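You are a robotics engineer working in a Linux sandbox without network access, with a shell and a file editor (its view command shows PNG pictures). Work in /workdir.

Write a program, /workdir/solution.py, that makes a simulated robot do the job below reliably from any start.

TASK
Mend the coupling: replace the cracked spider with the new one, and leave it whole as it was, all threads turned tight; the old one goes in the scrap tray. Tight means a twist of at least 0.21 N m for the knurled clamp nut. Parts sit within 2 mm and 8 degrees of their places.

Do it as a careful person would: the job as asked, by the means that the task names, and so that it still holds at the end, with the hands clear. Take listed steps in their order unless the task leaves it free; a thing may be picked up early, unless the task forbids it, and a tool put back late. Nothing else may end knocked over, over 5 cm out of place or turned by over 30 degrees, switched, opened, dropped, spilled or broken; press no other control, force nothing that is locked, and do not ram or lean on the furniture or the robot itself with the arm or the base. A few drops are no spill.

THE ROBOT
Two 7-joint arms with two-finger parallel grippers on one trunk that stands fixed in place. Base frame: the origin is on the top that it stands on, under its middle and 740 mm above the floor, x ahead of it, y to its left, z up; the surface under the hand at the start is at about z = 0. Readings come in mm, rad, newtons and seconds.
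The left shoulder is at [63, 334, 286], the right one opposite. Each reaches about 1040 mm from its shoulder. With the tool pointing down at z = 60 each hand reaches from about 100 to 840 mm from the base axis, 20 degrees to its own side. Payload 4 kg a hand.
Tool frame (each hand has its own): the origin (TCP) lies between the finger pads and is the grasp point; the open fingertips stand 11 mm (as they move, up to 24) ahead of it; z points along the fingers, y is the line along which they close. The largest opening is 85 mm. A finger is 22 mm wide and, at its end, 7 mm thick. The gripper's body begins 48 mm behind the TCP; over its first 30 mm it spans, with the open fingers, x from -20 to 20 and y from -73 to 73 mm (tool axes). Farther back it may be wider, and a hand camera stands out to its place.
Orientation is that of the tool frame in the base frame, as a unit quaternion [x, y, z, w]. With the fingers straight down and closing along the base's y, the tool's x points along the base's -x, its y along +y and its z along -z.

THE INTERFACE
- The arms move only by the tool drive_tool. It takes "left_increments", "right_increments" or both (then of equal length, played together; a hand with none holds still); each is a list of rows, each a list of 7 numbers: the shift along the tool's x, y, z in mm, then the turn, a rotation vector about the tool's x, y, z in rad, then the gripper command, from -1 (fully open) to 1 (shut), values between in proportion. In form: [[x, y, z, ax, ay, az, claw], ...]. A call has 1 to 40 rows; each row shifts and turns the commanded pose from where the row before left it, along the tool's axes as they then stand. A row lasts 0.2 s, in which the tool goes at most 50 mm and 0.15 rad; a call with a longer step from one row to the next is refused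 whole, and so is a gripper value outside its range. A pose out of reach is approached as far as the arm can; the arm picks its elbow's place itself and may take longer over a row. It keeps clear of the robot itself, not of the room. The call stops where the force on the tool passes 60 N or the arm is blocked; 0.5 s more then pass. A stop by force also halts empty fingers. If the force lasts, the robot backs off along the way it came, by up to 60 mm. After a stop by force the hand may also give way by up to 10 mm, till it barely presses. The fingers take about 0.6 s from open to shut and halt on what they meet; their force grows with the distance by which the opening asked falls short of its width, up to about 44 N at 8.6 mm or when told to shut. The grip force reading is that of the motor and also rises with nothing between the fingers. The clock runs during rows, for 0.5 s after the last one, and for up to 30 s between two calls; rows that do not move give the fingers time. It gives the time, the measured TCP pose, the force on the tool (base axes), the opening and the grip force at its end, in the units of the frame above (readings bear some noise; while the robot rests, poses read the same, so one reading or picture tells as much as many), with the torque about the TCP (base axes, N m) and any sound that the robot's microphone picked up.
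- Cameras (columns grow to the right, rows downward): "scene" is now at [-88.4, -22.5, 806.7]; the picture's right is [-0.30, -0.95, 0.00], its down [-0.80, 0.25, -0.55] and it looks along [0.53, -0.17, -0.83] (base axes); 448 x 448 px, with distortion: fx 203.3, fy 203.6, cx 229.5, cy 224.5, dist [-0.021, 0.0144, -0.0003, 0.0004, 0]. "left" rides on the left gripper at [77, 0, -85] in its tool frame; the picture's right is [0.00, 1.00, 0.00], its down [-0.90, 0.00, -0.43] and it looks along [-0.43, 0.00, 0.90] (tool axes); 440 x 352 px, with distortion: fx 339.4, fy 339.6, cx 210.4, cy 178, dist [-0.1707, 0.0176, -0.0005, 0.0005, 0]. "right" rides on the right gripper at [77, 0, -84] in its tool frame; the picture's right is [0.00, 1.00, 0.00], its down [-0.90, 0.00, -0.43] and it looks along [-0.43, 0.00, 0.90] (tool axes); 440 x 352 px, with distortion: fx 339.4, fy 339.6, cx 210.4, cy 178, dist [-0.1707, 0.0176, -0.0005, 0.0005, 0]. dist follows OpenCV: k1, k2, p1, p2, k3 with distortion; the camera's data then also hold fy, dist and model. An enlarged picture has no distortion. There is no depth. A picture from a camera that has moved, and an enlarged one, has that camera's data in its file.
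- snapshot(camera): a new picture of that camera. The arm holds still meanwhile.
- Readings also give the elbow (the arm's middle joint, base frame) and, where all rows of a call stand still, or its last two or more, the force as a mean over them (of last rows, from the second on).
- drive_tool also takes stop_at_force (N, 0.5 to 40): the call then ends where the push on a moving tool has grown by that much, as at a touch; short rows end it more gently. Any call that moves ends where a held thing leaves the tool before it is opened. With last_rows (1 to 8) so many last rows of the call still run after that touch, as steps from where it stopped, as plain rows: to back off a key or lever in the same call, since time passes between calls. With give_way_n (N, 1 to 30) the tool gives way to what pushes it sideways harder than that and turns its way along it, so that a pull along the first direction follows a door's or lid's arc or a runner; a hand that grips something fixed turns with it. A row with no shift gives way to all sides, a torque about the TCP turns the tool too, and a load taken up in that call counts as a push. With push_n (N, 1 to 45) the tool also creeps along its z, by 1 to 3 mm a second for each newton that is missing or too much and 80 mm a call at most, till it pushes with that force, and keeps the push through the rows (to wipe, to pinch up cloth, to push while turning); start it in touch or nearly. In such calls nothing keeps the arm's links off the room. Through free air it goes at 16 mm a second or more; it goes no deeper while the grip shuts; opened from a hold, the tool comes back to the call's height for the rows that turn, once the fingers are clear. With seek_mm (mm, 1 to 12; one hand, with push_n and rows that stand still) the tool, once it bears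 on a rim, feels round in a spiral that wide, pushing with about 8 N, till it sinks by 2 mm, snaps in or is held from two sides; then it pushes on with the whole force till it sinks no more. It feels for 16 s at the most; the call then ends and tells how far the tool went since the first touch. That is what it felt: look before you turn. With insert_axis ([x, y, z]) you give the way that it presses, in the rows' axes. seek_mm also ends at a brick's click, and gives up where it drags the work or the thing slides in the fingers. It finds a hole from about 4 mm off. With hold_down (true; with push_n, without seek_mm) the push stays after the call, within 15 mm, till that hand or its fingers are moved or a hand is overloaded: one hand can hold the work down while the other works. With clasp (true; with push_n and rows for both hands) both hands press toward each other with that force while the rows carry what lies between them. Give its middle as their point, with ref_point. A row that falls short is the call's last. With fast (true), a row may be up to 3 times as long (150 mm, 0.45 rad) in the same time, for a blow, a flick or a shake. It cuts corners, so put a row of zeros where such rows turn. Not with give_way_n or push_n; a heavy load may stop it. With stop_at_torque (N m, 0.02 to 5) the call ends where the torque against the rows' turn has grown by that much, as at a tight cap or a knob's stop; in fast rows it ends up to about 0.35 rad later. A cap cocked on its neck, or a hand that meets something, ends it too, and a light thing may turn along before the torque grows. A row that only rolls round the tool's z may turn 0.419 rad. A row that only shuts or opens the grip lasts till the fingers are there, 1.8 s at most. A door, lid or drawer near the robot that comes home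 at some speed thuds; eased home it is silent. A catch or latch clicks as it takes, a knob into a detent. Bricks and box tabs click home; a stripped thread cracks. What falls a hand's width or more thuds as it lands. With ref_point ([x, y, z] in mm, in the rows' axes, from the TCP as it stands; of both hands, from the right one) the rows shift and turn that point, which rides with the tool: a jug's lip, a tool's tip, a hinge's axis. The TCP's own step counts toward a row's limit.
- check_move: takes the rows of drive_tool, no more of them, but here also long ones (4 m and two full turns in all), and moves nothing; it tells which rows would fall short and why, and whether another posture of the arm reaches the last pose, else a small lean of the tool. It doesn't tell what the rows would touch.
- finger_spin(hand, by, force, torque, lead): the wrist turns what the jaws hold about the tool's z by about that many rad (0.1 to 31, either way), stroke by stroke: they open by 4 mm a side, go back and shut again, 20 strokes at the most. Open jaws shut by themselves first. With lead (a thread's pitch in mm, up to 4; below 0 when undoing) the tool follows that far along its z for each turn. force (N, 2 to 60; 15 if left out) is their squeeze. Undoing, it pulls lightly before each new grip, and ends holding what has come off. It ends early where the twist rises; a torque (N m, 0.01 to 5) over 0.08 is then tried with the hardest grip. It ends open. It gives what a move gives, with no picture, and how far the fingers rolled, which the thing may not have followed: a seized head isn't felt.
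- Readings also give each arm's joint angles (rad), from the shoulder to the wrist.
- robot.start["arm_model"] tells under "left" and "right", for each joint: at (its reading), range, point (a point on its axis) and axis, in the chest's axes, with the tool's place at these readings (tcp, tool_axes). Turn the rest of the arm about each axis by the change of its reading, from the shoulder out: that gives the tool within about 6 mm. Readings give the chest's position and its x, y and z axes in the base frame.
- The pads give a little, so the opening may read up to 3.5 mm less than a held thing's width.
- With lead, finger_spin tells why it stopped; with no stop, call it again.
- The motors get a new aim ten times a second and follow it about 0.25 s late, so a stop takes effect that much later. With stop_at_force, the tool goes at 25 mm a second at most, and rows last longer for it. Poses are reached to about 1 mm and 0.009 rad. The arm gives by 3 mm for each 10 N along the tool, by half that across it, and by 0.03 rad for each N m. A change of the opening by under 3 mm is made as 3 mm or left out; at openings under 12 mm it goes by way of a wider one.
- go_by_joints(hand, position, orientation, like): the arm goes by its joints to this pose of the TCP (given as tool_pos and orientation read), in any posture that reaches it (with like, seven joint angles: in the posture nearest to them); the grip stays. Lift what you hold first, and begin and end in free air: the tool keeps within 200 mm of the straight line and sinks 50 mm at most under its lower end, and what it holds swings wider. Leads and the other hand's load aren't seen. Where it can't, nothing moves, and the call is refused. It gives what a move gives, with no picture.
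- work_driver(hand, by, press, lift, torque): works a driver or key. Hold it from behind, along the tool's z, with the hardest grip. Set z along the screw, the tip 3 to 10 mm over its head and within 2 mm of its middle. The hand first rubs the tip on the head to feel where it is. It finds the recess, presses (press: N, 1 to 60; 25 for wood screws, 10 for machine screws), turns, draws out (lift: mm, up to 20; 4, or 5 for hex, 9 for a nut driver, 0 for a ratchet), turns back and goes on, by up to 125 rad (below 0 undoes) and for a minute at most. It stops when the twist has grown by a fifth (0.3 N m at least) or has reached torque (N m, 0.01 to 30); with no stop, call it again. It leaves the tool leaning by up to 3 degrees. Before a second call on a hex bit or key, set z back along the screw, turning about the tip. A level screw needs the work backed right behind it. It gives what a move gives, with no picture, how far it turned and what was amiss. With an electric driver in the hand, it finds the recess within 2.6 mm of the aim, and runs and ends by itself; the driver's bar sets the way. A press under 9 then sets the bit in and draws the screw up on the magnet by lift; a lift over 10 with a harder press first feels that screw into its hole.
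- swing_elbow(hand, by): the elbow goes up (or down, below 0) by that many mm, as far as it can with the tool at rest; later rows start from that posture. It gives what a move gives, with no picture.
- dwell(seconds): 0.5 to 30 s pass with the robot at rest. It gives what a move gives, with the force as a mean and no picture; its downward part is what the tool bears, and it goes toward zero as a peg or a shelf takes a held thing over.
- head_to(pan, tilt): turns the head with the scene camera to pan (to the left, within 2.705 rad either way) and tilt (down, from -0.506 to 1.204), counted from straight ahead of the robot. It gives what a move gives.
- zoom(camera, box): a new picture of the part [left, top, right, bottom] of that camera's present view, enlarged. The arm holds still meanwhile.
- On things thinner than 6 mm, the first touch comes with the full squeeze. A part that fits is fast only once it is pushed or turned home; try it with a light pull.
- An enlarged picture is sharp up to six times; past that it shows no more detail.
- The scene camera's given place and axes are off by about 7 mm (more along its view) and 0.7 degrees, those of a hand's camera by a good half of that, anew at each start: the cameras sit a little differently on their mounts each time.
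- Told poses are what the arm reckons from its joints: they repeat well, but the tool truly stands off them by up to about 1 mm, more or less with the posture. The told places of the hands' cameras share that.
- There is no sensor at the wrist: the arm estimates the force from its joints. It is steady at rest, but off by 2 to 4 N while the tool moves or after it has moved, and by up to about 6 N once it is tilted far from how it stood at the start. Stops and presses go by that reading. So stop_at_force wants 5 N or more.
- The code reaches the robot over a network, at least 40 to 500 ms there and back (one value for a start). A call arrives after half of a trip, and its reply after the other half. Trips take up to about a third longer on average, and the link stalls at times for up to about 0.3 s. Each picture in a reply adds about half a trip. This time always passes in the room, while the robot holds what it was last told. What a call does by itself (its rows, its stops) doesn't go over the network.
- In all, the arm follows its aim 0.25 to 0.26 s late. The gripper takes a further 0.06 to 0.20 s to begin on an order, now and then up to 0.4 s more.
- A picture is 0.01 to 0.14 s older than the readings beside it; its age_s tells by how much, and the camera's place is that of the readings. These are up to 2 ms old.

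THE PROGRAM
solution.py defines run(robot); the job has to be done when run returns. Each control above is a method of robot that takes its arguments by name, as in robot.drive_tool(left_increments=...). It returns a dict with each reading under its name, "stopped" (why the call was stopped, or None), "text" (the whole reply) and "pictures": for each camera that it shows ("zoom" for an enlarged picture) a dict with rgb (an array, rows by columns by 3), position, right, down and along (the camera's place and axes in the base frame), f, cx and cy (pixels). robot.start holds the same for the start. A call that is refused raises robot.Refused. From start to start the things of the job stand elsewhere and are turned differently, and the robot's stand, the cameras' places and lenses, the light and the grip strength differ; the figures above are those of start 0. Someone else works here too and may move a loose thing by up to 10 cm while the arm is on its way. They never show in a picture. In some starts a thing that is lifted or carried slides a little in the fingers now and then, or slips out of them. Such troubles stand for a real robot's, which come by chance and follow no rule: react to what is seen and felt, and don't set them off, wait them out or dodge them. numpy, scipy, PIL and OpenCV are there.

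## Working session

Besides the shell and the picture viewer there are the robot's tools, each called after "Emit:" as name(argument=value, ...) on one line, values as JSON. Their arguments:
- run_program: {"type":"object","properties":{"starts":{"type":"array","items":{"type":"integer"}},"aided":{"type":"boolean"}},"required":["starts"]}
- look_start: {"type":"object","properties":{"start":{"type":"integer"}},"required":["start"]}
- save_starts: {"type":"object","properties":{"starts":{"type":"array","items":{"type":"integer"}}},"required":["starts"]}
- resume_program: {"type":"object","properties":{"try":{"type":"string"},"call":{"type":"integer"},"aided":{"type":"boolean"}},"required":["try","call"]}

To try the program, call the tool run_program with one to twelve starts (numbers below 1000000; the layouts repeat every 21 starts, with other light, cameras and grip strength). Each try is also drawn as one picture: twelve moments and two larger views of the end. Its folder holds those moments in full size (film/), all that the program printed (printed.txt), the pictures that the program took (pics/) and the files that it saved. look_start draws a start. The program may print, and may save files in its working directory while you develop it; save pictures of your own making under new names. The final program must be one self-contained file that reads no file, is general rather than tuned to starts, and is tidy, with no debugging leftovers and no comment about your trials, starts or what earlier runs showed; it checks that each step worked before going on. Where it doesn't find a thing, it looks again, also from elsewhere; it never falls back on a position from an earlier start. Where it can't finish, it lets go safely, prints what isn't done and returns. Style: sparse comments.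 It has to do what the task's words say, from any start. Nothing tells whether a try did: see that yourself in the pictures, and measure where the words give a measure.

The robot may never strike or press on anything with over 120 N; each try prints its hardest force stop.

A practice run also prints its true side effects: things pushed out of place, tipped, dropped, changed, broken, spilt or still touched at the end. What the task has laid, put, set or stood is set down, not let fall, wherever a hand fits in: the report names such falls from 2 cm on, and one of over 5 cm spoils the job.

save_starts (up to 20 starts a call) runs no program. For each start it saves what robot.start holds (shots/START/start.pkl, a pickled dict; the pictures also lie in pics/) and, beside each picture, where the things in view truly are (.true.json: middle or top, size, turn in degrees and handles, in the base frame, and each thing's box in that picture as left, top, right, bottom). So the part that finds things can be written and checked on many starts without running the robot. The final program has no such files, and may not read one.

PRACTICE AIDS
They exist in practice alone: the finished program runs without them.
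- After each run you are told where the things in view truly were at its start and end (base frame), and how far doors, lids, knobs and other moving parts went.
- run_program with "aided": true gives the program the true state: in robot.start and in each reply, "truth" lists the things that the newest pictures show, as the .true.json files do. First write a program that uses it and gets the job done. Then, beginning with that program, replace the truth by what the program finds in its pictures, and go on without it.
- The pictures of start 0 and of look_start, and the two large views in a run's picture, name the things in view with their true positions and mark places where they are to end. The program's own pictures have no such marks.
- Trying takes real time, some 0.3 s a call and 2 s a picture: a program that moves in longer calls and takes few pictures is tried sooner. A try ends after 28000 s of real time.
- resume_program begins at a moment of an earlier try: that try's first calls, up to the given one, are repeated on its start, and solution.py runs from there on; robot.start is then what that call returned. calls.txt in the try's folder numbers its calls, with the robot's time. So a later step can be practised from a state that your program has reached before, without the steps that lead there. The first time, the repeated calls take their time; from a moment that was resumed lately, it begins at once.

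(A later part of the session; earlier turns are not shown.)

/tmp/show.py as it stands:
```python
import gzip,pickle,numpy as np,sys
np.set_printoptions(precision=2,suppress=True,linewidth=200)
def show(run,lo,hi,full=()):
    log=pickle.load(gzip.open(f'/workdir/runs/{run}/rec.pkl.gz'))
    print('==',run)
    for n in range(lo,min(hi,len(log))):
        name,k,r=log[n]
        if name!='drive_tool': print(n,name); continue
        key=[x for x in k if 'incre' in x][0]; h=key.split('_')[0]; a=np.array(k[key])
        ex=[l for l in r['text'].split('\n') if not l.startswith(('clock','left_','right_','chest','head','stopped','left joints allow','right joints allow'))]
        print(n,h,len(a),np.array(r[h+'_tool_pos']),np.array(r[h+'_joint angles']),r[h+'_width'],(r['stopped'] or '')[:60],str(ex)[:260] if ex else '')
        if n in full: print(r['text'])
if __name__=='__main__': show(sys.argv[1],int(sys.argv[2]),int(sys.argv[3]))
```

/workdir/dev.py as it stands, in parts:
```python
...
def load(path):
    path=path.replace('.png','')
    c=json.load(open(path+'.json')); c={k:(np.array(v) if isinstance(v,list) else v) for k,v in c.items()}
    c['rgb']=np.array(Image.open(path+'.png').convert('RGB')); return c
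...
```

Emit:
run_program(starts=[33,35,30,24,28,26,6,15,2], aided=true)

```text
start 33: the program ran to its end; ended at 556 s after 310 calls; force stops 0; side effects: none; picture: runs/013_start33/film.png
truly, at the start (base frame, mm): coupling stand middle [369.0, -156.0, 52.0], turned -34.0 degrees; new spider middle [218.0, -372.0, 20.0], turned 144.0 degrees; upper coupling hub middle [369.0, -156.0, 74.0], turned 26.0 degrees; knurled clamp nut middle [369.0, -156.0, 100.0], turned -34.0 degrees; cracked spider middle [369.0, -156.0, 62.0], turned -34.0 degrees; scrap top [440.0, -365.0, 4.0], turned -90.0 degrees; limiter leaflet middle [609.0, 185.0, 133.0], turned -90.0 degrees; scrap tray middle [440.0, -365.0, 13.0], turned -90.0 degrees; coupling leaflet middle [609.0, -285.0, 133.0], turned -90.0 degrees; parts board middle [215.0, -355.0, 10.0], turned -89.0 degrees; limiter stand middle [320.0, 60.0, 40.0], turned -90.0 degrees; pressure plate middle [425.0, 220.0, 27.0], turned -55.0 degrees; plate sprocket middle [335.0, 220.0, 27.0], turned -90.0 degrees; knurled adjusting nut middle [425.0, 310.0, 20.0], turned -90.0 degrees
truly, at the end (base frame, mm): coupling stand middle [369.0, -156.0, 52.0], turned -34.0 degrees; new spider middle [370.0, -155.0, 62.0], turned -94.0 degrees; upper coupling hub middle [370.0, -156.0, 74.0], turned 26.0 degrees; knurled clamp nut middle [369.0, -156.0, 100.0], turned 90.0 degrees; cracked spider middle [442.0, -366.0, 12.0], turned -121.0 degrees; scrap top [440.0, -365.0, 4.0], turned -90.0 degrees; scrap tray middle [440.0, -365.0, 13.0], turned -90.0 degrees; friction lining middle [335.0, 310.0, 26.0], turned -90.0 degrees; knurled adjusting nut middle [425.0, 310.0, 20.0], turned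 -90.0 degrees; wooden mallet middle [530.0, 485.0, 30.0], turned -2.0 degrees; bronze centre bush middle [245.0, 310.0, 27.0], turned -90.0 degrees; coupling leaflet middle [609.0, -285.0, 133.0], turned -90.0 degrees; parts board middle [215.0, -355.0, 10.0], turned -89.0 degrees; parts board middle [335.0, 265.0, 14.0], turned -90.0 degrees; pressure plate middle [425.0, 220.0, 27.0], turned -55.0 degrees; plate sprocket middle [335.0, 220.0, 27.0], turned -90.0 degrees
The coupling is mended.
calls 310 clock 555.9

start 35: the program ran to its end; ended at 786 s after 380 calls; force stops 0; side effects: none; picture: runs/013_start35/film.png
truly, at the start (base frame, mm): coupling stand middle [125.0, -142.0, 52.0], turned -149.0 degrees; new spider middle [354.0, -155.0, 8.0], turned -122.0 degrees; upper coupling hub middle [125.0, -142.0, 74.0], turned -89.0 degrees; knurled clamp nut middle [125.0, -142.0, 100.0], turned -149.0 degrees; scrap top [390.0, -365.0, 4.0], turned -90.0 degrees; limiter leaflet middle [559.0, 185.0, 133.0], turned -90.0 degrees; coupling leaflet middle [564.0, -277.0, 133.0], turned -90.0 degrees; scrap tray middle [390.0, -365.0, 13.0], turned -90.0 degrees; pressure plate middle [375.0, 220.0, 27.0], turned -55.0 degrees; parts board middle [225.0, -365.0, 10.0], turned -90.0 degrees; limiter stand middle [270.0, 60.0, 40.0], turned -90.0 degrees
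truly, at the end (base frame, mm): coupling stand middle [125.0, -142.0, 52.0], turned -149.0 degrees; new spider middle [125.0, -143.0, 62.0], turned -150.0 degrees; upper coupling hub middle [126.0, -142.0, 74.0], turned -90.0 degrees; knurled clamp nut middle [125.0, -142.0, 100.0], turned -27.0 degrees; cracked spider middle [392.0, -365.0, 12.0], turned -179.0 degrees; scrap top [390.0, -365.0, 4.0], turned -90.0 degrees; wooden mallet middle [480.0, 485.0, 30.0], turned -2.0 degrees; scrap tray middle [390.0, -365.0, 13.0], turned -90.0 degrees; knurled adjusting nut middle [375.0, 310.0, 20.0], turned -90.0 degrees; friction lining middle [285.0, 310.0, 26.0], turned -90.0 degrees; coupling leaflet middle [564.0, -277.0, 133.0], turned -90.0 degrees; parts board middle [225.0, -365.0, 10.0], turned -90.0 degrees; bronze centre bush middle [195.0, 310.0, 27.0], turned -90.0 degrees; parts board middle [285.0, 265.0, 14.0], turned -90.0 degrees; pressure plate middle [375.0, 220.0, 27.0], turned -55.0 degrees; plate sprocket middle [285.0, 220.0, 27.0], turned -90.0 degrees
The coupling is mended.
calls 380 clock 785.9

start 30: the program ran to its end; ended at 604 s after 291 calls; force stops 0; side effects: none; picture: runs/013_start30/film.png
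truly, at the start (base frame, mm): coupling stand middle [160.0, -54.0, 52.0], turned -87.0 degrees; new spider middle [404.0, -6.0, 8.0], turned 47.0 degrees; upper coupling hub middle [160.0, -54.0, 74.0], turned -27.0 degrees; knurled clamp nut middle [160.0, -54.0, 100.0], turned -87.0 degrees; scrap top [440.0, -265.0, 4.0], turned -90.0 degrees; limiter leaflet middle [609.0, 285.0, 133.0], turned -90.0 degrees; scrap tray middle [440.0, -265.0, 13.0], turned -90.0 degrees; coupling leaflet middle [610.0, -206.0, 133.0], turned -89.0 degrees; parts board middle [275.0, -265.0, 10.0], turned -90.0 degrees; limiter stand middle [320.0, 160.0, 40.0], turned -90.0 degrees; pressure plate middle [425.0, 320.0, 27.0], turned -55.0 degrees; plate sprocket middle [335.0, 320.0, 27.0], turned -90.0 degrees
truly, at the end (base frame, mm): coupling stand middle [160.0, -54.0, 52.0], turned -87.0 degrees; new spider middle [161.0, -54.0, 62.0], turned 94.0 degrees; upper coupling hub middle [160.0, -54.0, 74.0], turned -26.0 degrees; knurled clamp nut middle [160.0, -54.0, 100.0], turned -25.0 degrees; cracked spider middle [441.0, -266.0, 12.0], turned -120.0 degrees; scrap top [440.0, -265.0, 4.0], turned -90.0 degrees; friction lining middle [335.0, 410.0, 26.0], turned -90.0 degrees; knurled adjusting nut middle [425.0, 410.0, 20.0], turned -90.0 degrees; bronze centre bush middle [245.0, 410.0, 27.0], turned -90.0 degrees; parts board middle [335.0, 365.0, 14.0], turned -90.0 degrees; pressure plate middle [425.0, 320.0, 27.0], turned -55.0 degrees; plate sprocket middle [335.0, 320.0, 27.0], turned -90.0 degrees; friction lining middle [245.0, 320.0, 26.0], turned -90.0 degrees; wooden mallet middle [530.0, 585.0, 30.0], turned -2.0 degrees; limiter leaflet middle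 [609.0, 285.0, 133.0], turned -90.0 degrees; scrap tray middle [440.0, -265.0, 13.0], turned -90.0 degrees
The coupling is mended.
calls 291 clock 603.4

start 24: the program ran to its end; ended at 633 s after 370 calls; force stops 0; side effects: none; picture: runs/013_start24/film.png
truly, at the start (base frame, mm): coupling stand middle [249.0, -148.0, 52.0], turned -47.0 degrees; new spider middle [189.0, -309.0, 20.0], turned -45.0 degrees; upper coupling hub middle [249.0, -148.0, 74.0], turned 13.0 degrees; knurled clamp nut middle [249.0, -148.0, 100.0], turned -47.0 degrees; scrap top [440.0, -365.0, 4.0], turned -90.0 degrees; limiter leaflet middle [609.0, 185.0, 133.0], turned -90.0 degrees; scrap tray middle [440.0, -365.0, 13.0], turned -90.0 degrees; coupling leaflet middle [609.0, -285.0, 133.0], turned -90.0 degrees; parts board middle [273.0, -364.0, 10.0], turned -79.0 degrees; limiter stand middle [320.0, 60.0, 40.0], turned -90.0 degrees; pressure plate middle [425.0, 220.0, 27.0], turned -55.0 degrees; plate sprocket middle [335.0, 220.0, 27.0], turned -90.0 degrees
truly, at the end (base frame, mm): coupling stand middle [249.0, -148.0, 52.0], turned -47.0 degrees; new spider middle [249.0, -148.0, 62.0], turned 12.0 degrees; upper coupling hub middle [249.0, -148.0, 74.0], turned 13.0 degrees; knurled clamp nut middle [249.0, -148.0, 100.0], turned 68.0 degrees; cracked spider middle [444.0, -365.0, 12.0], turned -120.0 degrees; scrap top [440.0, -365.0, 4.0], turned -90.0 degrees; scrap tray middle [440.0, -365.0, 13.0], turned -90.0 degrees; friction lining middle [335.0, 310.0, 26.0], turned -90.0 degrees; knurled adjusting nut middle [425.0, 310.0, 20.0], turned -90.0 degrees; parts board middle [273.0, -364.0, 10.0], turned -79.0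 degrees; wooden mallet middle [530.0, 485.0, 30.0], turned -2.0 degrees; bronze centre bush middle [245.0, 310.0, 27.0], turned -90.0 degrees; coupling leaflet middle [609.0, -285.0, 133.0], turned -90.0 degrees; parts board middle [335.0, 265.0, 14.0], turned -90.0 degrees; pressure plate middle [425.0, 220.0, 27.0], turned -55.0 degrees; plate sprocket middle [335.0, 220.0, 27.0], turned -90.0 degrees
Trouble: the right arm did not get where it should.
Trouble: the hub slipped out of the fingers.
The coupling is mended.
calls 370 clock 633.3

start 28: the program ran to its end; ended at 701 s after 416 calls; force stops 0; side effects: none; picture: runs/013_start28/film.png
truly, at the start (base frame, mm): coupling stand middle [359.0, -157.0, 52.0], turned -38.0 degrees; new spider middle [233.0, -407.0, 20.0], turned 52.0 degrees; upper coupling hub middle [359.0, -157.0, 74.0], turned 22.0 degrees; knurled clamp nut middle [359.0, -157.0, 100.0], turned -38.0 degrees; cracked spider middle [359.0, -157.0, 62.0], turned -38.0 degrees; scrap top [440.0, -365.0, 4.0], turned -90.0 degrees; scrap tray middle [440.0, -365.0, 13.0], turned -90.0 degrees; limiter leaflet middle [609.0, 185.0, 133.0], turned -90.0 degrees; parts board middle [250.0, -407.0, 10.0], turned -59.0 degrees; limiter stand middle [320.0, 60.0, 40.0], turned -90.0 degrees; coupling leaflet middle [609.0, -285.0, 133.0], turned -90.0 degrees; pressure plate middle [425.0, 220.0, 27.0], turned -55.0 degrees
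truly, at the end (base frame, mm): coupling stand middle [359.0, -158.0, 52.0], turned -38.0 degrees; new spider middle [360.0, -158.0, 62.0], turned -158.0 degrees; upper coupling hub middle [360.0, -157.0, 74.0], turned 22.0 degrees; knurled clamp nut middle [359.0, -158.0, 100.0], turned -60.0 degrees; cracked spider middle [442.0, -365.0, 12.0], turned -120.0 degrees; scrap top [440.0, -365.0, 4.0], turned -90.0 degrees; scrap tray middle [440.0, -365.0, 13.0], turned -90.0 degrees; parts board middle [250.0, -407.0, 10.0], turned -59.0 degrees; friction lining middle [335.0, 310.0, 26.0], turned -90.0 degrees; knurled adjusting nut middle [425.0, 310.0, 20.0], turned -90.0 degrees; wooden mallet middle [530.0, 485.0, 30.0], turned -2.0 degrees; lid middle [650.0, 710.0, 153.0], turned -78.0 degrees; bronze centre bush middle [245.0, 310.0, 27.0], turned -90.0 degrees; coupling leaflet middle [609.0, -285.0, 133.0], turned -90.0 degrees; parts board middle [335.0, 265.0, 14.0], turned -90.0 degrees; pressure plate middle [425.0, 220.0, 27.0], turned -55.0 degrees
The coupling is mended.
calls 416 clock 701.0

start 26: the program ran to its end; ended at 1536 s after 639 calls; force stops 0; side effects: none; picture: runs/013_start26/film.png
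truly, at the start (base frame, mm): coupling stand middle [351.0, -157.0, 52.0], turned -152.0 degrees; new spider middle [169.0, -347.0, 20.0], turned -109.0 degrees; upper coupling hub middle [351.0, -157.0, 74.0], turned -92.0 degrees; knurled clamp nut middle [351.0, -157.0, 100.0], turned -152.0 degrees; scrap top [440.0, -365.0, 4.0], turned -90.0 degrees; coupling leaflet middle [609.0, -285.0, 133.0], turned -90.0 degrees; limiter leaflet middle [609.0, 185.0, 133.0], turned -90.0 degrees; scrap tray middle [440.0, -365.0, 13.0], turned -90.0 degrees; limiter stand middle [320.0, 60.0, 40.0], turned -90.0 degrees; pressure plate middle [425.0, 220.0, 27.0], turned -55.0 degrees; parts board middle [247.0, -403.0, 10.0], turned -91.0 degrees; plate sprocket middle [335.0, 220.0, 27.0], turned -90.0 degrees
truly, at the end (base frame, mm): coupling stand middle [351.0, -157.0, 52.0], turned -152.0 degrees; new spider middle [352.0, -157.0, 62.0], turned -33.0 degrees; upper coupling hub middle [415.0, 72.0, 18.0], turned 60.0 degrees; knurled clamp nut middle [241.0, -72.0, 9.0], turned 11.0 degrees; cracked spider middle [443.0, -367.0, 12.0], turned 180.0 degrees; scrap top [440.0, -365.0, 4.0], turned -90.0 degrees; scrap tray middle [440.0, -365.0, 13.0], turned -90.0 degrees; friction lining middle [335.0, 310.0, 26.0], turned -90.0 degrees; parts board middle [247.0, -403.0, 10.0], turned -91.0 degrees; knurled adjusting nut middle [425.0, 310.0, 20.0], turned -90.0 degrees; wooden mallet middle [530.0, 485.0, 30.0], turned -2.0 degrees; lid middle [650.0, 710.0, 153.0], turned -78.0 degrees; bronze centre bush middle [245.0, 310.0, 27.0], turned -90.0 degrees; coupling leaflet middle [609.0, -285.0, 133.0], turned -90.0 degrees; parts board middle [335.0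, 265.0, 14.0], turned -90.0 degrees; pressure plate middle [425.0, 220.0, 27.0], turned -55.0 degrees
Trouble: the hub slipped out of the fingers.
Trouble: the hub could not be taken.
Trouble: the hub could not be taken.
Trouble: the hub could not be taken.
Trouble: the hub could not be taken.
Trouble: the hub could not be taken.
Trouble: the hub could not be taken.
Trouble: the hub could not be taken.
Not done: fit the hub; tighten the nut.
Trouble: the right arm did not get where it should.
calls 639 clock 1535.6

start 6: the program ran to its end; ended at 645 s after 341 calls; force stops 0; side effects: none; picture: runs/013_start6/film.png
truly, at the start (base frame, mm): coupling stand middle [175.0, -146.0, 52.0], turned -117.0 degrees; new spider middle [341.0, -239.0, 8.0], turned 11.0 degrees; upper coupling hub middle [175.0, -146.0, 74.0], turned -57.0 degrees; knurled clamp nut middle [175.0, -146.0, 100.0], turned -117.0 degrees; scrap top [440.0, -365.0, 4.0], turned -90.0 degrees; limiter stand middle [320.0, 60.0, 40.0], turned -90.0 degrees; coupling leaflet middle [614.0, -328.0, 133.0], turned -91.0 degrees; scrap tray middle [440.0, -365.0, 13.0], turned -90.0 degrees; limiter leaflet middle [609.0, 185.0, 133.0], turned -90.0 degrees; parts board middle [275.0, -365.0, 10.0], turned -90.0 degrees; pressure plate middle [425.0, 220.0, 27.0], turned -55.0 degrees; plate sprocket middle [335.0, 220.0, 27.0], turned -90.0 degrees
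truly, at the end (base frame, mm): coupling stand middle [175.0, -146.0, 52.0], turned -117.0 degrees; new spider middle [175.0, -146.0, 62.0], turned 3.0 degrees; upper coupling hub middle [175.0, -146.0, 74.0], turned -57.0 degrees; knurled clamp nut middle [175.0, -146.0, 100.0], turned 2.0 degrees; cracked spider middle [444.0, -367.0, 12.0], turned -120.0 degrees; scrap top [440.0, -365.0, 4.0], turned -90.0 degrees; scrap tray middle [440.0, -365.0, 13.0], turned -90.0 degrees; friction lining middle [335.0, 310.0, 26.0], turned -90.0 degrees; knurled adjusting nut middle [425.0, 310.0, 20.0], turned -90.0 degrees; parts board middle [275.0, -365.0, 10.0], turned -90.0 degrees; wooden mallet middle [530.0, 485.0, 30.0], turned -2.0 degrees; coupling leaflet middle [614.0, -328.0, 133.0], turned -91.0 degrees; bronze centre bush middle [245.0, 310.0, 27.0], turned -90.0 degrees; parts board middle [335.0, 265.0, 14.0], turned -90.0 degrees; pressure plate middle [425.0, 220.0, 27.0], turned -55.0 degrees; plate sprocket middle [335.0, 220.0, 27.0], turned -90.0 degrees
The coupling is mended.
calls 341 clock 644.8

start 15: the program ran to its end; ended at 2170 s after 957 calls; force stops 0; side effects: none; picture: runs/013_start15/film.png
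truly, at the start (base frame, mm): coupling stand middle [300.0, -156.0, 52.0], turned -98.0 degrees; new spider middle [158.0, -310.0, 16.0], turned -167.0 degrees; upper coupling hub middle [300.0, -156.0, 74.0], turned -38.0 degrees; knurled clamp nut middle [300.0, -156.0, 100.0], turned -98.0 degrees; scrap top [440.0, -365.0, 4.0], turned -90.0 degrees; scrap tray middle [440.0, -365.0, 13.0], turned -90.0 degrees; coupling leaflet middle [613.0, -273.0, 133.0], turned -89.0 degrees; parts board middle [253.0, -396.0, 10.0], turned -89.0 degrees; limiter leaflet middle [609.0, 185.0, 133.0], turned -90.0 degrees; limiter stand middle [320.0, 60.0, 40.0], turned -90.0 degrees; pressure plate middle [425.0, 220.0, 27.0], turned -55.0 degrees; plate sprocket middle [335.0, 220.0, 27.0], turned -90.0 degrees
truly, at the end (base frame, mm): coupling stand middle [300.0, -156.0, 52.0], turned -98.0 degrees; new spider middle [158.0, -310.0, 16.0], turned -167.0 degrees; upper coupling hub middle [431.0, -125.0, 18.0], turned -44.0 degrees; knurled clamp nut middle [188.0, -84.0, 9.0], turned 71.0 degrees; cracked spider middle [442.0, -366.0, 12.0], turned -180.0 degrees; scrap top [440.0, -365.0, 4.0], turned -90.0 degrees; scrap tray middle [440.0, -365.0, 13.0], turned -90.0 degrees; friction lining middle [335.0, 310.0, 26.0], turned -90.0 degrees; parts board middle [253.0, -396.0, 10.0], turned -89.0 degrees; knurled adjusting nut middle [425.0, 310.0, 20.0], turned -90.0 degrees; wooden mallet middle [530.0, 485.0, 30.0], turned -2.0 degrees; bronze centre bush middle [245.0, 310.0, 27.0], turned -90.0 degrees; parts board middle [335.0, 265.0, 14.0], turned -90.0 degrees; coupling leaflet middle [613.0, -273.0, 133.0], turned -89.0 degrees; pressure plate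 middle [425.0, 220.0, 27.0], turned -55.0 degrees; plate sprocket middle [335.0, 220.0, 27.0], turned -90.0 degrees
Trouble: the new spider could not be taken.
Trouble: the new spider could not be taken.
Trouble: the new spider could not be taken.
Trouble: the new spider could not be taken.
Trouble: the new spider could not be taken.
Trouble: the new spider could not be taken.
Trouble: the new spider could not be taken.
Trouble: the new spider could not be taken.
Not done: fit the new spider; fit the hub; tighten the nut.
calls 957 clock 2169.4

start 2: the program ran to its end; ended at 555 s after 342 calls; force stops 0; side effects: none; picture: runs/013_start2/film.png
truly, at the start (base frame, mm): coupling stand middle [281.0, -189.0, 52.0], turned -77.0 degrees; new spider middle [264.0, -335.0, 20.0], turned 157.0 degrees; upper coupling hub middle [281.0, -189.0, 74.0], turned -17.0 degrees; knurled clamp nut middle [281.0, -189.0, 100.0], turned -77.0 degrees; cracked spider middle [281.0, -189.0, 62.0], turned -77.0 degrees; scrap top [390.0, -415.0, 4.0], turned -90.0 degrees; limiter leaflet middle [559.0, 135.0, 133.0], turned -90.0 degrees; coupling leaflet middle [563.0, -327.0, 133.0], turned -90.0 degrees; scrap tray middle [390.0, -415.0, 13.0], turned -90.0 degrees; limiter stand middle [270.0, 10.0, 40.0], turned -90.0 degrees; parts board middle [225.0, -402.0, 10.0], turned -91.0 degrees; pressure plate middle [375.0, 170.0, 27.0], turned -55.0 degrees; plate sprocket middle [285.0, 170.0, 27.0], turned -90.0 degrees
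truly, at the end (base frame, mm): coupling stand middle [281.0, -189.0, 52.0], turned -77.0 degrees; new spider middle [281.0, -189.0, 62.0], turned 103.0 degrees; upper coupling hub middle [281.0, -189.0, 74.0], turned -17.0 degrees; knurled clamp nut middle [281.0, -189.0, 100.0], turned 44.0 degrees; cracked spider middle [392.0, -417.0, 12.0], turned -119.0 degrees; scrap top [390.0, -415.0, 4.0], turned -90.0 degrees; scrap tray middle [390.0, -415.0, 13.0], turned -90.0 degrees; coupling leaflet middle [563.0, -327.0, 133.0], turned -90.0 degrees; wooden mallet middle [480.0, 435.0, 30.0], turned -2.0 degrees; parts board middle [225.0, -402.0, 10.0], turned -91.0 degrees; knurled adjusting nut middle [375.0, 260.0, 20.0], turned -90.0 degrees; friction lining middle [285.0, 260.0, 26.0], turned -90.0 degrees; bronze centre bush middle [195.0, 260.0, 27.0], turned -90.0 degrees; parts board middle [285.0, 215.0, 14.0], turned -90.0 degrees
The coupling is mended.
calls 342 clock 554.9
```

```bash
cd /workdir && timeout 500 python3 replay.py 013_start15 0 260 2>&1 | grep -v 'rated nut' | cut -c1-230 | tail -90
```

```text
 90     0   measure nut -> ([189.  -83.8  40.7] y15.1 t1.4, 0.98) TRUE [189.0, -83.0, 49.0] y71.0 t1
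 90     0   grip [  0.   -0.2 -26.7] y0.0 t1.4
 94   205     r n9 d[ 0.4 -0.1 15. ] r0.00 -> [187.7 -84.1  26.5] F[-0.2 -0.3  0.7] T0.39 w30.8 stopped in row 7 (right hand): the force on the tool changed by as much as  ["right joints allow a turn about the tool's z of: [6.283,
 96   207 take_off hub
 96   207 pick hub right
 97     0   best_grasp -> (right, [ 300.1 -156.5  103.6] y-128.4 t0.0, 42.00)
100     0   refine hub -> ([ 300.3 -156.6   57. ] y-38.9 t0.0, 0.86) TRUE [300.0, -157.0, 75.0] y-38.0 t0
101     0   best_grasp -> (right, [ 300.3 -156.6  103.6] y-128.9 t0.0, 42.00)
101     0 close_in right hub [ 300.3 -156.6  103.6] y-128.9 t0.0 42.00
104   220 lift right
106   225 set_aside right
106   225   free_spot -> [ 431. -126.]
106   225 set_down right [ 431. -126.    0.] _
109     0   measure hub -> ([ 430.6 -125.9   40.1] y-45.0 t0.6, 0.88) TRUE [431.0, -126.0, 57.0] y-44.0 t0
109     0   grip [  0.1  -0.1 -46.3] y90.1 t0.6
113   234     r n9 d[ 0.  -0.1 15. ] r0.00 -> [ 431.1 -125.1   47. ] F[ 0.1 -1.3  0.7] T0.28 w42.0 stopped in row 7 (right hand): the force on the tool changed by as much as  ["right joints allow a turn about the tool's z of: [4.3
115   237 scrap_old_spider 
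115   237 fetch cracked spider right
115   237 pick cracked spider right
116     0   best_grasp -> (right, [ 300.3 -156.6   76.6] y-98.4 t0.0, 56.00)
119     0   refine cracked spider -> ([ 299.9 -156.6   54. ] y-68.4 t0.0, 0.79) TRUE [300.0, -156.0, 62.0] y-98.0 t0
119     0   rated lower hub -> ([ 299.8 -156.7    0. ] y-98.4 t0.0, 0.79) TRUE [300.0, -156.0, 52.0] y-98.0 t0
120     0   best_grasp -> (right, [ 299.9 -156.6   76.6] y-98.4 t0.0, 56.00)
120     0 close_in right cracked spider [ 299.9 -156.6   76.6] y-98.4 t0.0 56.00
123   248 lift right
125   252 find_tray right
128     0   sightings scrap tray -> ([ 441.1 -365.6    0. ] y89.7 t0.0) TRUE [440.0, -365.0, 13.0] y-90.0 t0
128     0 set_down right [ 441.1 -365.6    4. ] _
131     0   measure cracked spider -> ([ 440.6 -365.3   43.5] y-149.7 t0.3, 0.97) TRUE [441.0, -365.0, 52.0] y-180.0 t0
131     0   grip [  1.   -0.1 -23.6] y29.7 t0.7
135   267     r n9 d[-0.2  0.  15. ] r0.00 -> [ 442.3 -365.5   27. ] F[ 1.1 -1.9  2.3] T0.14 w56.0 stopped in row 7 (right hand): the force on the tool changed by as much as  ["right joints allow a turn about the tool's z of: [4.3
138     0   measure cracked spider -> ([ 441.9 -365.8    3.5] y-149.6 t0.4, 0.95) TRUE [442.0, -366.0, 12.0] y-180.0 t0
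138     0 put_on new spider
138     0 fetch new spider right
138     0 pick new spider right
138     0 find new spider
142     0   sightings new spider -> ([ 158.7 -308.9   14. ] y39.9 t0.0) TRUE [158.0, -310.0, 16.0] y-167.0 t18
145     0   measure new spider -> ([ 160.3 -309.8    8.4] y42.8 t17.6, 0.91) TRUE [158.0, -310.0, 16.0] y-167.0 t18
148     0   best_grasp -> (right, [ 161.7 -308.    33.7] y-168.8 t35.1, 56.00)
151     0   measure new spider -> ([ 160.4 -309.9    8.5] y42.8 t17.9, 0.98) TRUE [158.0, -310.0, 16.0] y-167.0 t18
154     0   best_grasp -> (right, [ 161.7 -308.    33.8] y-168.9 t35.1, 56.00)
156     0   measure new spider -> ([ 160.4 -310.     8.5] y42.8 t17.9, 0.98) TRUE [158.0, -310.0, 16.0] y-167.0 t18
159     0   best_grasp -> (right, [ 161.7 -308.1   33.8] y-168.9 t35.1, 56.00)
161     0   measure new spider -> ([ 160.6 -309.9    8.5] y42.8 t17.9, 0.98) TRUE [158.0, -310.0, 16.0] y-167.0 t18
164     0   best_grasp -> (right, [ 161.9 -308.    33.8] y-168.9 t35.1, 56.00)
166     0   measure new spider -> ([ 160.1 -309.9    8.5] y42.8 t17.9, 0.98) TRUE [158.0, -310.0, 16.0] y-167.0 t18
169     0   best_grasp -> (right, [ 161.4 -308.    33.8] y-168.9 t35.1, 56.00)
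171     0   measure new spider -> ([ 160.7 -309.9    8.5] y42.8 t17.9, 0.97) TRUE [158.0, -310.0, 16.0] y-167.0 t18
174     0   best_grasp -> (right, [ 161.9 -308.    33.8] y-168.9 t35.1, 56.00)
176     0   measure new spider -> ([ 160.3 -309.7    8.5] y42.8 t17.9, 0.98) TRUE [158.0, -310.0, 16.0] y-167.0 t18
179     0   best_grasp -> (right, [ 161.6 -307.8   33.8] y-168.9 t35.1, 56.00)
181     0   measure new spider -> ([ 160.1 -310.     8.5] y42.8 t17.9, 0.98) TRUE [158.0, -310.0, 16.0] y-167.0 t18
184     0   best_grasp -> (right, [ 161.4 -308.1   33.8] y-168.9 t35.1, 56.00)
186     0   measure new spider -> ([ 160.7 -310.1    8.5] y42.7 t17.9, 0.98) TRUE [158.0, -310.0, 16.0] y-167.0 t18
189     0   best_grasp -> (right, [ 162.  -308.2   33.8] y-168.9 t35.1, 56.00)
191     0   measure new spider -> ([ 160.2 -309.9    8.5] y42.8 t17.9, 0.97) TRUE [158.0, -310.0, 16.0] y-167.0 t18
194     0   best_grasp -> (right, [ 161.5 -308.1   33.8] y-168.9 t35.1, 56.00)
196     0   measure new spider -> ([ 160.3 -310.     8.5] y42.8 t17.8, 0.98) TRUE [158.0, -310.0, 16.0] y-167.0 t18
199     0   best_grasp -> (right, [ 161.6 -308.1   33.8] y-168.9 t35.1, 56.00)
201     0   measure new spider -> ([ 160.4 -310.1    8.5] y42.8 t17.9, 0.98) TRUE [158.0, -310.0, 16.0] y-167.0 t18
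204     0   best_grasp -> (right, [ 161.7 -308.1   33.8] y-168.9 t35.1, 56.00)
206     0   measure new spider -> ([ 160.3 -309.9    8.5] y42.8 t17.9, 0.99) TRUE [158.0, -310.0, 16.0] y-167.0 t18
209     0   best_grasp -> (right, [ 161.6 -308.    33.8] y-168.9 t35.1, 56.00)
211     0   measure new spider -> ([ 160.1 -310.1    8.5] y42.8 t17.9, 0.98) TRUE [158.0, -310.0, 16.0] y-167.0 t18
214     0   best_grasp -> (right, [ 161.4 -308.2   33.8] y-168.9 t35.1, 56.00)
216     0   measure new spider -> ([ 160.3 -310.     8.5] y42.7 t17.9, 0.96) TRUE [158.0, -310.0, 16.0] y-167.0 t18
219     0   best_grasp -> (right, [ 161.5 -308.1   33.8] y-168.9 t35.1, 56.00)
221     0   measure new spider -> ([ 160.3 -310.2    8.5] y42.8 t17.9, 0.99) TRUE [158.0, -310.0, 16.0] y-167.0 t18
224     0   best_grasp -> (right, [ 161.5 -308.3   33.8] y-168.9 t35.1, 56.00)
226     0   measure new spider -> ([ 160.2 -310.     8.5] y42.8 t17.9, 0.99) TRUE [158.0, -310.0, 16.0] y-167.0 t18
229     0   best_grasp -> (right, [ 161.5 -308.2   33.8] y-168.9 t35.1, 56.00)
231     0   measure new spider -> ([ 160.6 -309.9    8.5] y42.8 t17.9, 0.98) TRUE [158.0, -310.0, 16.0] y-167.0 t18
234     0   best_grasp -> (right, [ 161.8 -308.    33.8] y-168.9 t35.1, 56.00)
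236     0   measure new spider -> ([ 160.5 -309.8    8.5] y42.8 t17.9, 0.98) TRUE [158.0, -310.0, 16.0] y-167.0 t18
239     0   best_grasp -> (right, [ 161.8 -307.9   33.8] y-168.9 t35.1, 56.00)
241     0   measure new spider -> ([ 160.4 -310.1    8.5] y42.8 t17.9, 0.98) TRUE [158.0, -310.0, 16.0] y-167.0 t18
244     0   best_grasp -> (right, [ 161.7 -308.2   33.8] y-168.9 t35.1, 56.00)
246     0   measure new spider -> ([ 160.5 -310.1    8.5] y42.8 t17.9, 0.98) TRUE [158.0, -310.0, 16.0] y-167.0 t18
246     0 !!! TROUBLE in pick: the new spider could not be taken
Trouble: the new spider could not be taken.
246     0 recover _
247   519 put_on new spider
247   519 fetch new spider right
247   519 pick new spider right
250     0   best_grasp -> (right, [ 161.8 -308.2   33.8] y-168.9 t35.1, 56.00)
252     0   measure new spider -> ([ 160.4 -310.1    8.5] y42.8 t17.9, 0.98) TRUE [158.0, -310.0, 16.0] y-167.0 t18
255     0   best_grasp -> (right, [ 161.6 -308.2   33.8] y-168.9 t35.1, 56.00)
257     0   measure new spider -> ([ 160.2 -310.     8.5] y42.7 t17.9, 0.99) TRUE [158.0, -310.0, 16.0] y-167.0 t18
260     0   best_grasp -> (right, [ 161.5 -308.1   33.8] y-169.0 t35.1, 56.00)
end
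```

```bash
cd /workdir && python3 /tmp/show.py 013_start15 144 162; python3 - <<'E'
import gzip,pickle,numpy as np
log=pickle.load(gzip.open('/workdir/runs/013_start15/rec.pkl.gz'))
for n in range(146,156):
    name,k,r=log[n]
    print(n,name,(r.get('text') or '')[:400] if name=='check_move' else '')
    if name=='drive_tool': print(np.round(np.array(list(k.values())[0]),2)[-4:], r['right_tool_pos'], r['right_orientation'])
E
timeout 500 python3 replay.py 013_start26 0 330 2>&1 | grep -v 'rated nut' | cut -c1-200 | grep -v 'stopped in row' | sed -n '20,110p'
```

```text
== 013_start15
144 right 13 [ 158.7 -308.2  149.7] [-0.34  0.25 -0.68  2.41  0.14  0.99 -0.6 ] 85.2  
145 zoom
146 right 21 [ 381.8 -505.6  330.4] [-0.77  0.16 -0.32  1.62  0.05  1.38 -0.44] 85.2  
147 check_move
148 check_move
149 right 1 [ 381.7 -505.4  330.5] [-0.77  0.16 -0.32  1.62  0.05  1.38 -0.44] 74.5  
150 right 23 [ 161.3 -308.6   88. ] [-0.17  0.62 -0.57  2.38  0.33  0.89 -0.52] 74.5  
151 zoom
152 right 22 [ 381.6 -505.8  330.1] [-0.81  0.16 -0.36  1.62  0.06  1.37 -0.12] 74.5  
153 check_move
154 check_move
155 right 22 [ 162.7 -307.7   87.6] [-0.17  0.63 -0.59  2.37  0.33  0.89 -0.54] 74.5  
156 zoom
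157 right 22 [ 381.2 -505.2  330.4] [-0.82  0.15 -0.38  1.63  0.06  1.36 -0.12] 74.5  
158 check_move
159 check_move
160 right 22 [ 161.1 -308.2   88.6] [-0.17  0.62 -0.58  2.37  0.33  0.89 -0.53] 74.5  
161 zoom
146 drive_tool 
[[ 3.044e+01  1.337e+01 -1.410e+00  2.000e-02  4.000e-02  7.000e-02
  -1.000e+00]
 [ 1.558e+01  6.990e+00 -2.400e-01  1.000e-02  2.000e-02  3.000e-02
  -1.000e+00]
 [ 0.000e+00  0.000e+00  0.000e+00  0.000e+00  0.000e+00  0.000e+00
  -1.000e+00]
 [ 0.000e+00  0.000e+00  0.000e+00  0.000e+00  0.000e+00  0.000e+00
  -1.000e+00]] [381.8, -505.6, 330.4] [0.903, -0.429, -0.002, 0.0]
147 check_move left hand would fall short: row 15, 16, 17 (row 15: the arm would meet the other arm; short by 47.0 mm and 0.0 rad; another posture of the arm reaches the last pose)
148 check_move every row is in reach
149 drive_tool 
[[ 0.    0.    0.    0.    0.    0.   -0.74]] [381.7, -505.4, 330.5] [0.903, -0.429, -0.002, 0.0]
150 drive_tool 
[[19.73 -2.04 28.23  0.    0.    0.   -0.74]
 [19.73 -2.04 28.23  0.    0.    0.   -0.74]
 [19.73 -2.04 28.23  0.    0.    0.   -0.74]
 [ 9.87 -1.02 14.12  0.    0.    0.   -0.74]] [161.3, -308.6, 88.0] [0.949, 0.093, -0.295, 0.061]
151 zoom 
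152 drive_tool 
[[ 2.423e+01  2.234e+01 -1.820e+00  1.000e-02  5.000e-02  7.000e-02
  -7.400e-01]
 [ 1.237e+01  1.156e+01 -3.100e-01  0.000e+00  3.000e-02  3.000e-02
  -7.400e-01]
 [ 0.000e+00  0.000e+00  0.000e+00  0.000e+00  0.000e+00 -0.000e+00
  -7.400e-01]
 [ 0.000e+00  0.000e+00  0.000e+00  0.000e+00  0.000e+00  0.000e+00
  -7.400e-01]] [381.6, -505.8, 330.1] [0.962, -0.274, -0.001, 0.0]
153 check_move left hand would fall short: row 15, 16, 17 (row 15: the arm would meet the other arm; short by 47.0 mm and 0.0 rad; another posture of the arm reaches the last pose)
154 check_move every row is in reach
155 drive_tool 
[[19.71 -2.15 28.19  0.    0.    0.   -0.74]
 [19.71 -2.15 28.19  0.    0.    0.   -0.74]
 [19.71 -2.15 28.19  0.    0.    0.   -0.74]
 [ 9.85 -1.08 14.1   0.    0.    0.   -0.74]] [162.7, -307.7, 87.6] [0.949, 0.089, -0.297, 0.061]
 96   192 pick hub right
 97     0   best_grasp -> (right, [ 351.  -156.2  103.6] y177.7 t0.0, 42.00)
100     0   refine hub -> ([ 350.8 -156.2   57. ] y-93.2 t0.0, 0.82) TRUE [351.0, -157.0, 75.0] y-92.0 t0
101     0   best_grasp -> (right, [ 350.8 -156.2  103.6] y176.8 t0.0, 42.00)
101     0 close_in right hub [ 350.8 -156.2  103.6] y176.8 t0.0 42.00
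104   205 lift right
106   209 set_aside right
106   209   free_spot -> [443. -30.]
106   209 set_down right [443. -30.   0.] _
109     0   measure hub -> ([443.1 -29.5  39.3] y-74.9 t0.3, 0.85) TRUE [443.0, -30.0, 56.0] y-74.0 t0
109     0   grip [ -0.3  -0.5 -46.2] y90.1 t0.3
115   220 scrap_old_spider 
115   220 fetch cracked spider right
115   220 pick cracked spider right
116     0   best_grasp -> (right, [ 350.8 -156.2   76.6] y-152.3 t0.0, 56.00)
119     0   refine cracked spider -> ([ 350.6 -156.1   54. ] y-122.2 t0.0, 0.81) TRUE [351.0, -157.0, 62.0] y-152.0 t0
119     0   rated lower hub -> ([ 350.5 -156.2    0. ] y-152.2 t0.0, 0.80) TRUE [351.0, -157.0, 52.0] y-152.0 t0
120     0   best_grasp -> (right, [ 350.6 -156.1   76.6] y-152.2 t0.0, 56.00)
120     0 close_in right cracked spider [ 350.6 -156.1   76.6] y-152.2 t0.0 56.00
123   228 lift right
125   233 find_tray right
128     0   sightings scrap tray -> ([ 442.1 -365.8    0. ] y90.4 t0.0) TRUE [440.0, -365.0, 13.0] y-90.0 t0
128     0 set_down right [ 442.1 -365.8    4. ] _
131     0   measure cracked spider -> ([ 441.6 -366.    43. ] y-150.0 t0.1, 0.95) TRUE [442.0, -367.0, 52.0] y180.0 t0
131     0   grip [  1.2  -0.6 -24.1] y29.6 t0.3
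138     0   measure cracked spider -> ([ 443.6 -366.4    3.9] y-149.9 t0.4, 0.93) TRUE [443.0, -367.0, 12.0] y180.0 t0
138     0 put_on new spider
138     0 fetch new spider right
138     0 pick new spider right
138     0 find new spider
142     0   sightings new spider -> ([ 170.  -347.1   14. ] y40.9 t0.0) TRUE [169.0, -347.0, 20.0] y-109.0 t0
145     0   measure new spider -> ([ 168.6 -347.4   11.4] y41.1 t0.3, 0.97) TRUE [169.0, -347.0, 20.0] y-109.0 t0
146     0   best_grasp -> (right, [ 173.  -352.3   36.8] y131.0 t35.0, 56.00)
149     0   measure new spider -> ([ 168.6 -347.2   11.9] y41.0 t0.4, 0.98) TRUE [169.0, -347.0, 20.0] y-109.0 t0
150     0   best_grasp -> (right, [ 172.9 -352.1   37.3] y130.9 t35.0, 56.00)
150     0 close_in right new spider [ 172.9 -352.1   37.3] y130.9 t35.0 56.00
153   268 lift right
155   270 set_aside right right
155   270   free_spot -> [155. -69.]
155   270 set_down right [155. -69.   0.] _
158     0   measure new spider -> ([155.8 -70.8  39.3] y-179.4 t0.1, 0.98) TRUE [156.0, -70.0, 48.0] y30.0 t0
158     0   grip [ -8.4  -0.1 -25.9] y-89.8 t35.2
164   285 pick new spider right
165     0   best_grasp -> (right, [155.  -69.1  22.7] y-150.0 t0.3, 56.00)
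168     0   measure new spider -> ([155.1 -67.3   0.2] y-179.9 t0.3, 0.99) TRUE [155.0, -68.0, 8.0] y30.0 t0
169     0   best_grasp -> (right, [155.1 -67.2  22.8] y-149.9 t0.3, 56.00)
169     0 close_in right new spider [155.1 -67.2  22.8] y-149.9 t0.3 56.00
172   297 lift right
174   300 slide_on right [..] 54.00
177     0   measure new spider -> ([ 319.8 -136.3  117. ] y118.0 t0.2, 0.98) TRUE [321.0, -137.0, 126.0] y-32.0 t0
177     0   grip [  1.9   0.3 -23.4] y-29.9 t0.1
178     0   refine lower hub -> ([ 350.9 -156.1    0. ] y-152.2 t0.0, 0.80) TRUE [351.0, -157.0, 52.0] y-152.0 t0
182   314 check_seat right new spider
185     0   measure new spider -> ([ 351.5 -156.2   53.6] y-122.1 t0.6, 0.85) TRUE [352.0, -157.0, 62.0] y-33.0 t0
185     0 put_on hub
185     0 fetch hub right
185     0 pick hub right
186     0   best_grasp -> (right, [443.  -30.   46.6] y-165.0 t0.0, 42.00)
189     0   measure hub -> ([443.2 -29.8   0.3] y-74.6 t0.2, 0.91) TRUE [443.0, -31.0, 18.0] y-74.0 t0
190     0   best_grasp -> (right, [443.1 -29.6  46.9] y-164.6 t0.2, 42.00)
190     0 close_in right hub [443.1 -29.6  46.9] y-164.6 t0.2 42.00
193   331 lift right
195   335 !!! TROUBLE in lift: the hub slipped out of the fingers
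Trouble: the hub slipped out of the fingers.
195   335 recover _
197   338 put_on hub
197   338 fetch hub right
197   338 pick hub right
197   338 find hub
201     0   sightings hub -> ([415.6  73.3  34.8] y0.0 t180.0, [312.7  67.3  14. ] y21.8 t0.0) TRUE [415.0, 72.0, 18.0] y60.0 t180
204     0   measure hub -> ([415.3  72.3  35.4] y44.5 t179.6, 0.87) TRUE [415.0, 72.0, 18.0] y60.0 t180
205     0   best_grasp -> (right, [419.3  68.4  28.2] y135.5 t27.5, 54.00)
208     0   measure hub -> ([415.   72.1  35.3] y54.4 t179.8, 0.76) TRUE [415.0, 72.0, 18.0] y60.0 t180
209     0   best_grasp -> (right, [417.8  75.   28.7] y-134.3 t20.1, 54.00)
211     0   measure hub -> ([415.1  72.3  35.6] y-63.2 t179.6, 0.93) TRUE [415.0, 72.0, 18.0] y60.0 t180
212     0   best_grasp -> (right, [418.5  66.4  27.5] y120.3 t35.0, 54.00)
214     0   measure hub -> ([415.   72.   35.5] y-95.8 t179.9, 0.77) TRUE [415.0, 72.0, 18.0] y60.0 t180
215     0   best_grasp -> (right, [417.9  74.9  28.9] y-134.7 t20.1, 54.00)
217     0   measure hub -> ([415.   72.4  35.2] y-63.1 t179.5, 0.91) TRUE [415.0, 72.0, 18.0] y60.0 t180
218     0   best_grasp -> (right, [418.3  66.6  27.1] y120.3 t35.0, 54.00)
220     0   measure hub -> ([414.8  71.8  35.4] y-100.2 t179.9, 0.74) TRUE [415.0, 72.0, 18.0] y60.0 t180
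221     0   best_grasp -> (right, [417.7  74.7  28.8] y-134.6 t20.1, 54.00)
223     0   measure hub -> ([415.   72.2  35.2] y-46.9 t179.5, 0.92) TRUE [415.0, 72.0, 18.0] y60.0 t180
224     0   best_grasp -> (right, [418.4  66.3  27.2] y120.1 t35.0, 54.00)
226     0   measure hub -> ([414.8  72.   35.7] y-77.4 t179.8, 0.82) TRUE [415.0, 72.0, 18.0] y60.0 t180
227     0   best_grasp -> (right, [417.7  74.9  29.1] y-134.7 t20.1, 54.00)
229     0   measure hub -> ([415.2  72.5  35.2] y-49.5 t179.6, 0.92) TRUE [415.0, 72.0, 18.0] y60.0 t180
230     0   best_grasp -> (right, [418.6  66.6  27.1] y120.2 t35.0, 54.00)
232     0   measure hub -> ([415.2  72.1  35.2] y-110.0 t179.9, 0.78) TRUE [415.0, 72.0, 18.0] y60.0 t180
233     0   best_grasp -> (right, [418.1  75.   28.6] y-134.6 t20.1, 54.00)
235     0   measure hub -> ([415.2  72.1  35.3] y-55.4 t179.6, 0.91) TRUE [415.0, 72.0, 18.0] y60.0 t180
```

```bash
cd /workdir && timeout 500 python3 replay.py 013_start24 2>&1 | grep -v 'rated nut' | cut -c1-200 | grep -v 'stopped in row' | sed -n '20,110p'; python3 /tmp/show.py 013_start26 628 640
```

```text
 96   201 pick hub right
 97     0   best_grasp -> (right, [ 249.5 -148.3  103.6] y-77.4 t0.0, 42.00)
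100     0   refine hub -> ([ 249.2 -148.    57. ] y12.4 t0.0, 0.82) TRUE [249.0, -149.0, 75.0] y13.0 t0
101     0   best_grasp -> (right, [ 249.2 -148.   103.6] y-77.6 t0.0, 42.00)
101     0 close_in right hub [ 249.2 -148.   103.6] y-77.6 t0.0 42.00
104   212 lift right
106   216 set_aside right
106   216   free_spot -> [164. -33.]
106   216 set_down right [164. -33.   0.] _
109     0   measure hub -> ([163.6 -33.   36.3] y36.9 t0.6, 0.86) TRUE [164.0, -33.0, 53.0] y37.0 t0
109     0   grip [  0.3  -0.  -50.4] y96.9 t0.3
115   228 scrap_old_spider 
115   228 fetch cracked spider right
115   228 pick cracked spider right
116     0   best_grasp -> (right, [ 249.2 -148.    76.6] y-107.4 t0.0, 56.00)
119     0   refine cracked spider -> ([ 249.3 -148.2   54. ] y-17.5 t0.0, 0.78) TRUE [249.0, -149.0, 62.0] y-47.0 t0
119     0   rated lower hub -> ([ 249.2 -148.3    0. ] y-47.4 t0.0, 0.72) TRUE [249.0, -149.0, 52.0] y-47.0 t0
120     0   best_grasp -> (right, [ 249.3 -148.2   76.6] y-107.5 t0.0, 56.00)
120     0 close_in right cracked spider [ 249.3 -148.2   76.6] y-107.5 t0.0 56.00
123   238 lift right
125   242 find_tray right
128     0   sightings scrap tray -> ([ 442.8 -365.8    0. ] y90.0 t0.0) TRUE [440.0, -365.0, 13.0] y-90.0 t0
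128     0 set_down right [ 442.8 -365.8    4. ] _
131     0   measure cracked spider -> ([ 442.2 -365.5   42.7] y-90.0 t0.4, 0.96) TRUE [442.0, -365.0, 51.0] y-120.0 t1
131     0   grip [  1.8   0.  -23.2] y90.1 t0.0
138     0   measure cracked spider -> ([ 444.9 -365.3    3.7] y-90.0 t0.3, 0.98) TRUE [444.0, -365.0, 12.0] y-120.0 t0
138     0 put_on new spider
138     0 fetch new spider right
138     0 pick new spider right
138     0 find new spider
142     0   sightings new spider -> ([ 190.7 -308.3   14. ] y44.5 t0.0) TRUE [189.0, -309.0, 20.0] y-45.0 t0
145     0   measure new spider -> ([ 189.6 -309.7   12.1] y44.8 t0.4, 0.99) TRUE [189.0, -309.0, 20.0] y-45.0 t0
146     0   best_grasp -> (right, [ 194.7 -308.2   37.6] y-165.3 t27.5, 56.00)
149     0   measure new spider -> ([ 188.6 -309.5   11.7] y44.8 t0.1, 0.98) TRUE [189.0, -309.0, 20.0] y-45.0 t0
150     0   best_grasp -> (right, [ 193.7 -308.1   37.1] y-165.2 t27.5, 56.00)
150     0 close_in right new spider [ 193.7 -308.1   37.1] y-165.2 t27.5 56.00
153   284 lift right
155   286 set_aside right right
155   286   free_spot -> [ 389. -216.]
155   286 set_down right [ 389. -216.    0.] _
158     0   measure new spider -> ([ 388.7 -217.2   34.4] y59.9 t0.2, 0.96) TRUE [389.0, -216.0, 43.0] y-30.0 t0
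158     0   grip [ -7.8   0.4 -29.3] y-150.2 t27.6
164   298 pick new spider right
165     0   best_grasp -> (right, [ 389.  -216.    22.6] y-150.0 t0.0, 56.00)
168     0   measure new spider -> ([ 389.9 -214.8    0.2] y60.2 t0.3, 0.99) TRUE [389.0, -215.0, 8.0] y-30.0 t0
169     0   best_grasp -> (right, [ 389.8 -214.7   22.8] y-149.8 t0.3, 56.00)
169     0 close_in right new spider [ 389.8 -214.7   22.8] y-149.8 t0.3 56.00
172   310 lift right
174   313 slide_on right [..] 54.00
177     0   measure new spider -> ([ 239.3 -183.1  116.5] y103.0 t0.1, 0.94) TRUE [239.0, -183.0, 125.0] y13.0 t0
177     0   grip [  1.1   0.4 -23.6] y-150.2 t0.1
178     0   refine lower hub -> ([ 249.4 -148.2    0. ] y-47.4 t0.0, 0.86) TRUE [249.0, -149.0, 52.0] y-47.0 t0
182   327 check_seat right new spider
185     0   measure new spider -> ([ 249.4 -147.6   54.1] y-17.3 t0.3, 0.81) TRUE [249.0, -148.0, 62.0] y13.0 t0
185     0 put_on hub
185     0 fetch hub right
185     0 pick hub right
186     0   best_grasp -> (right, [164.  -33.   46.6] y-60.0 t0.0, 42.00)
189     0   measure hub -> ([164.2 -33.7   0.5] y30.3 t0.4, 0.89) TRUE [164.0, -34.0, 18.0] y31.0 t0
190     0   best_grasp -> (right, [164.4 -33.5  47.1] y-59.7 t0.4, 42.00)
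190     0 close_in right hub [164.4 -33.5  47.1] y-59.7 t0.4 42.00
193   346 lift right
194   347 !!! TROUBLE in lift: the right arm did not get where it should
Trouble: the right arm did not get where it should.
194   347 recover _
195   352 !!! TROUBLE in recover: the hub slipped out of the fingers
Trouble: the hub slipped out of the fingers.
195   352 recover _
196   353 put_on hub
196   353 fetch hub right
196   353 pick hub right
196   353 find hub
200     0   sightings hub -> ([159.5 -32.5   0. ] y24.7 t0.0) TRUE [159.0, -34.0, 18.0] y21.0 t0
203     0   measure hub -> ([161.4 -33.6   0.8] y20.4 t1.9, 0.84) TRUE [159.0, -34.0, 18.0] y21.0 t0
204     0   best_grasp -> (right, [159.9 -33.3  47.4] y-69.6 t1.9, 42.00)
207     0   measure hub -> ([159.1 -33.5   0.7] y20.0 t0.5, 0.88) TRUE [159.0, -34.0, 18.0] y21.0 t0
208     0   best_grasp -> (right, [159.4 -33.2  47.3] y-70.0 t0.5, 42.00)
208     0 close_in right hub [159.4 -33.2  47.3] y-70.0 t0.5 42.00
211   384 lift right
213   386 slide_on right (0.00) 57.00
216     0   measure hub -> ([ 257.3 -182.8  117.2] y15.7 t0.4, 0.96) TRUE [257.0, -183.0, 134.0] y16.0 t0
216     0   grip [  0.7  -0.3 -46.6] y92.8 t0.1
217     0   refine new spider -> ([ 249.4 -147.8   54. ] y-17.4 t0.0, 0.72) TRUE [249.0, -148.0, 62.0] y13.0 t0
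217     0   rated lower hub -> ([ 249.1 -148.3    0. ] y-47.5 t0.0, 0.84) TRUE [249.0, -149.0, 52.0] y-47.0 t0
221   401 check_seat right hub
224     0   measure hub -> ([ 249.2 -147.8   58.1] y12.6 t0.3, 0.84) TRUE [249.0, -148.0, 75.0] y13.0 t0
224     0 screw_on 
224     0 start_thread right
224     0 fetch nut right
224     0 pick nut right
225     0   best_grasp -> (right, [359.  -78.   26.4] y-120.0 t0.0, 31.20)
== 013_start26
628 zoom
629 check_move
630 right 25 [418.7  75.   84. ] [ 0.48  1.3  -1.2   0.93  0.95  1.76 -0.55] 72.5  
631 zoom
632 right 1 [418.9  75.1  84.8] [ 0.48  1.29 -1.2   0.94  0.95  1.76 -0.55] 85.1  
633 right 4 [417.9  75.5 165.7] [ 0.5   1.2  -1.23  0.84  0.9   1.9  -0.52] 85.1  
634 left 2 [383.2 503.9 330.2] [-0.43  0.14  0.09  1.63 -0.02  1.37  0.03] 85.1  
635 right 31 [417.2  74.3 293.9] [ 0.83  0.91 -0.04  0.52  0.01  2.05 -0.07] 85.1  ['right hand out of reach, approached as far as the arm can: row 5 (row 5: joint 6 at its end (1 is at the shoulder); short by 20.0 mm and 0.0 rad)']
636 right 2 [417.2  74.3 293.8] [ 0.83  0.91 -0.04  0.52  0.01  2.05 -0.07] 85.1  
637 go_by_joints
638 right 2 [ 380.4 -505.3  330.1] [-0.45  0.13  0.06  1.64 -0.01  1.37  0.03] 85.1  
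639 left 2 [383.1 503.9 330.1] [-0.43  0.14  0.09  1.63 -0.02  1.37  0.03] 85.1  
```

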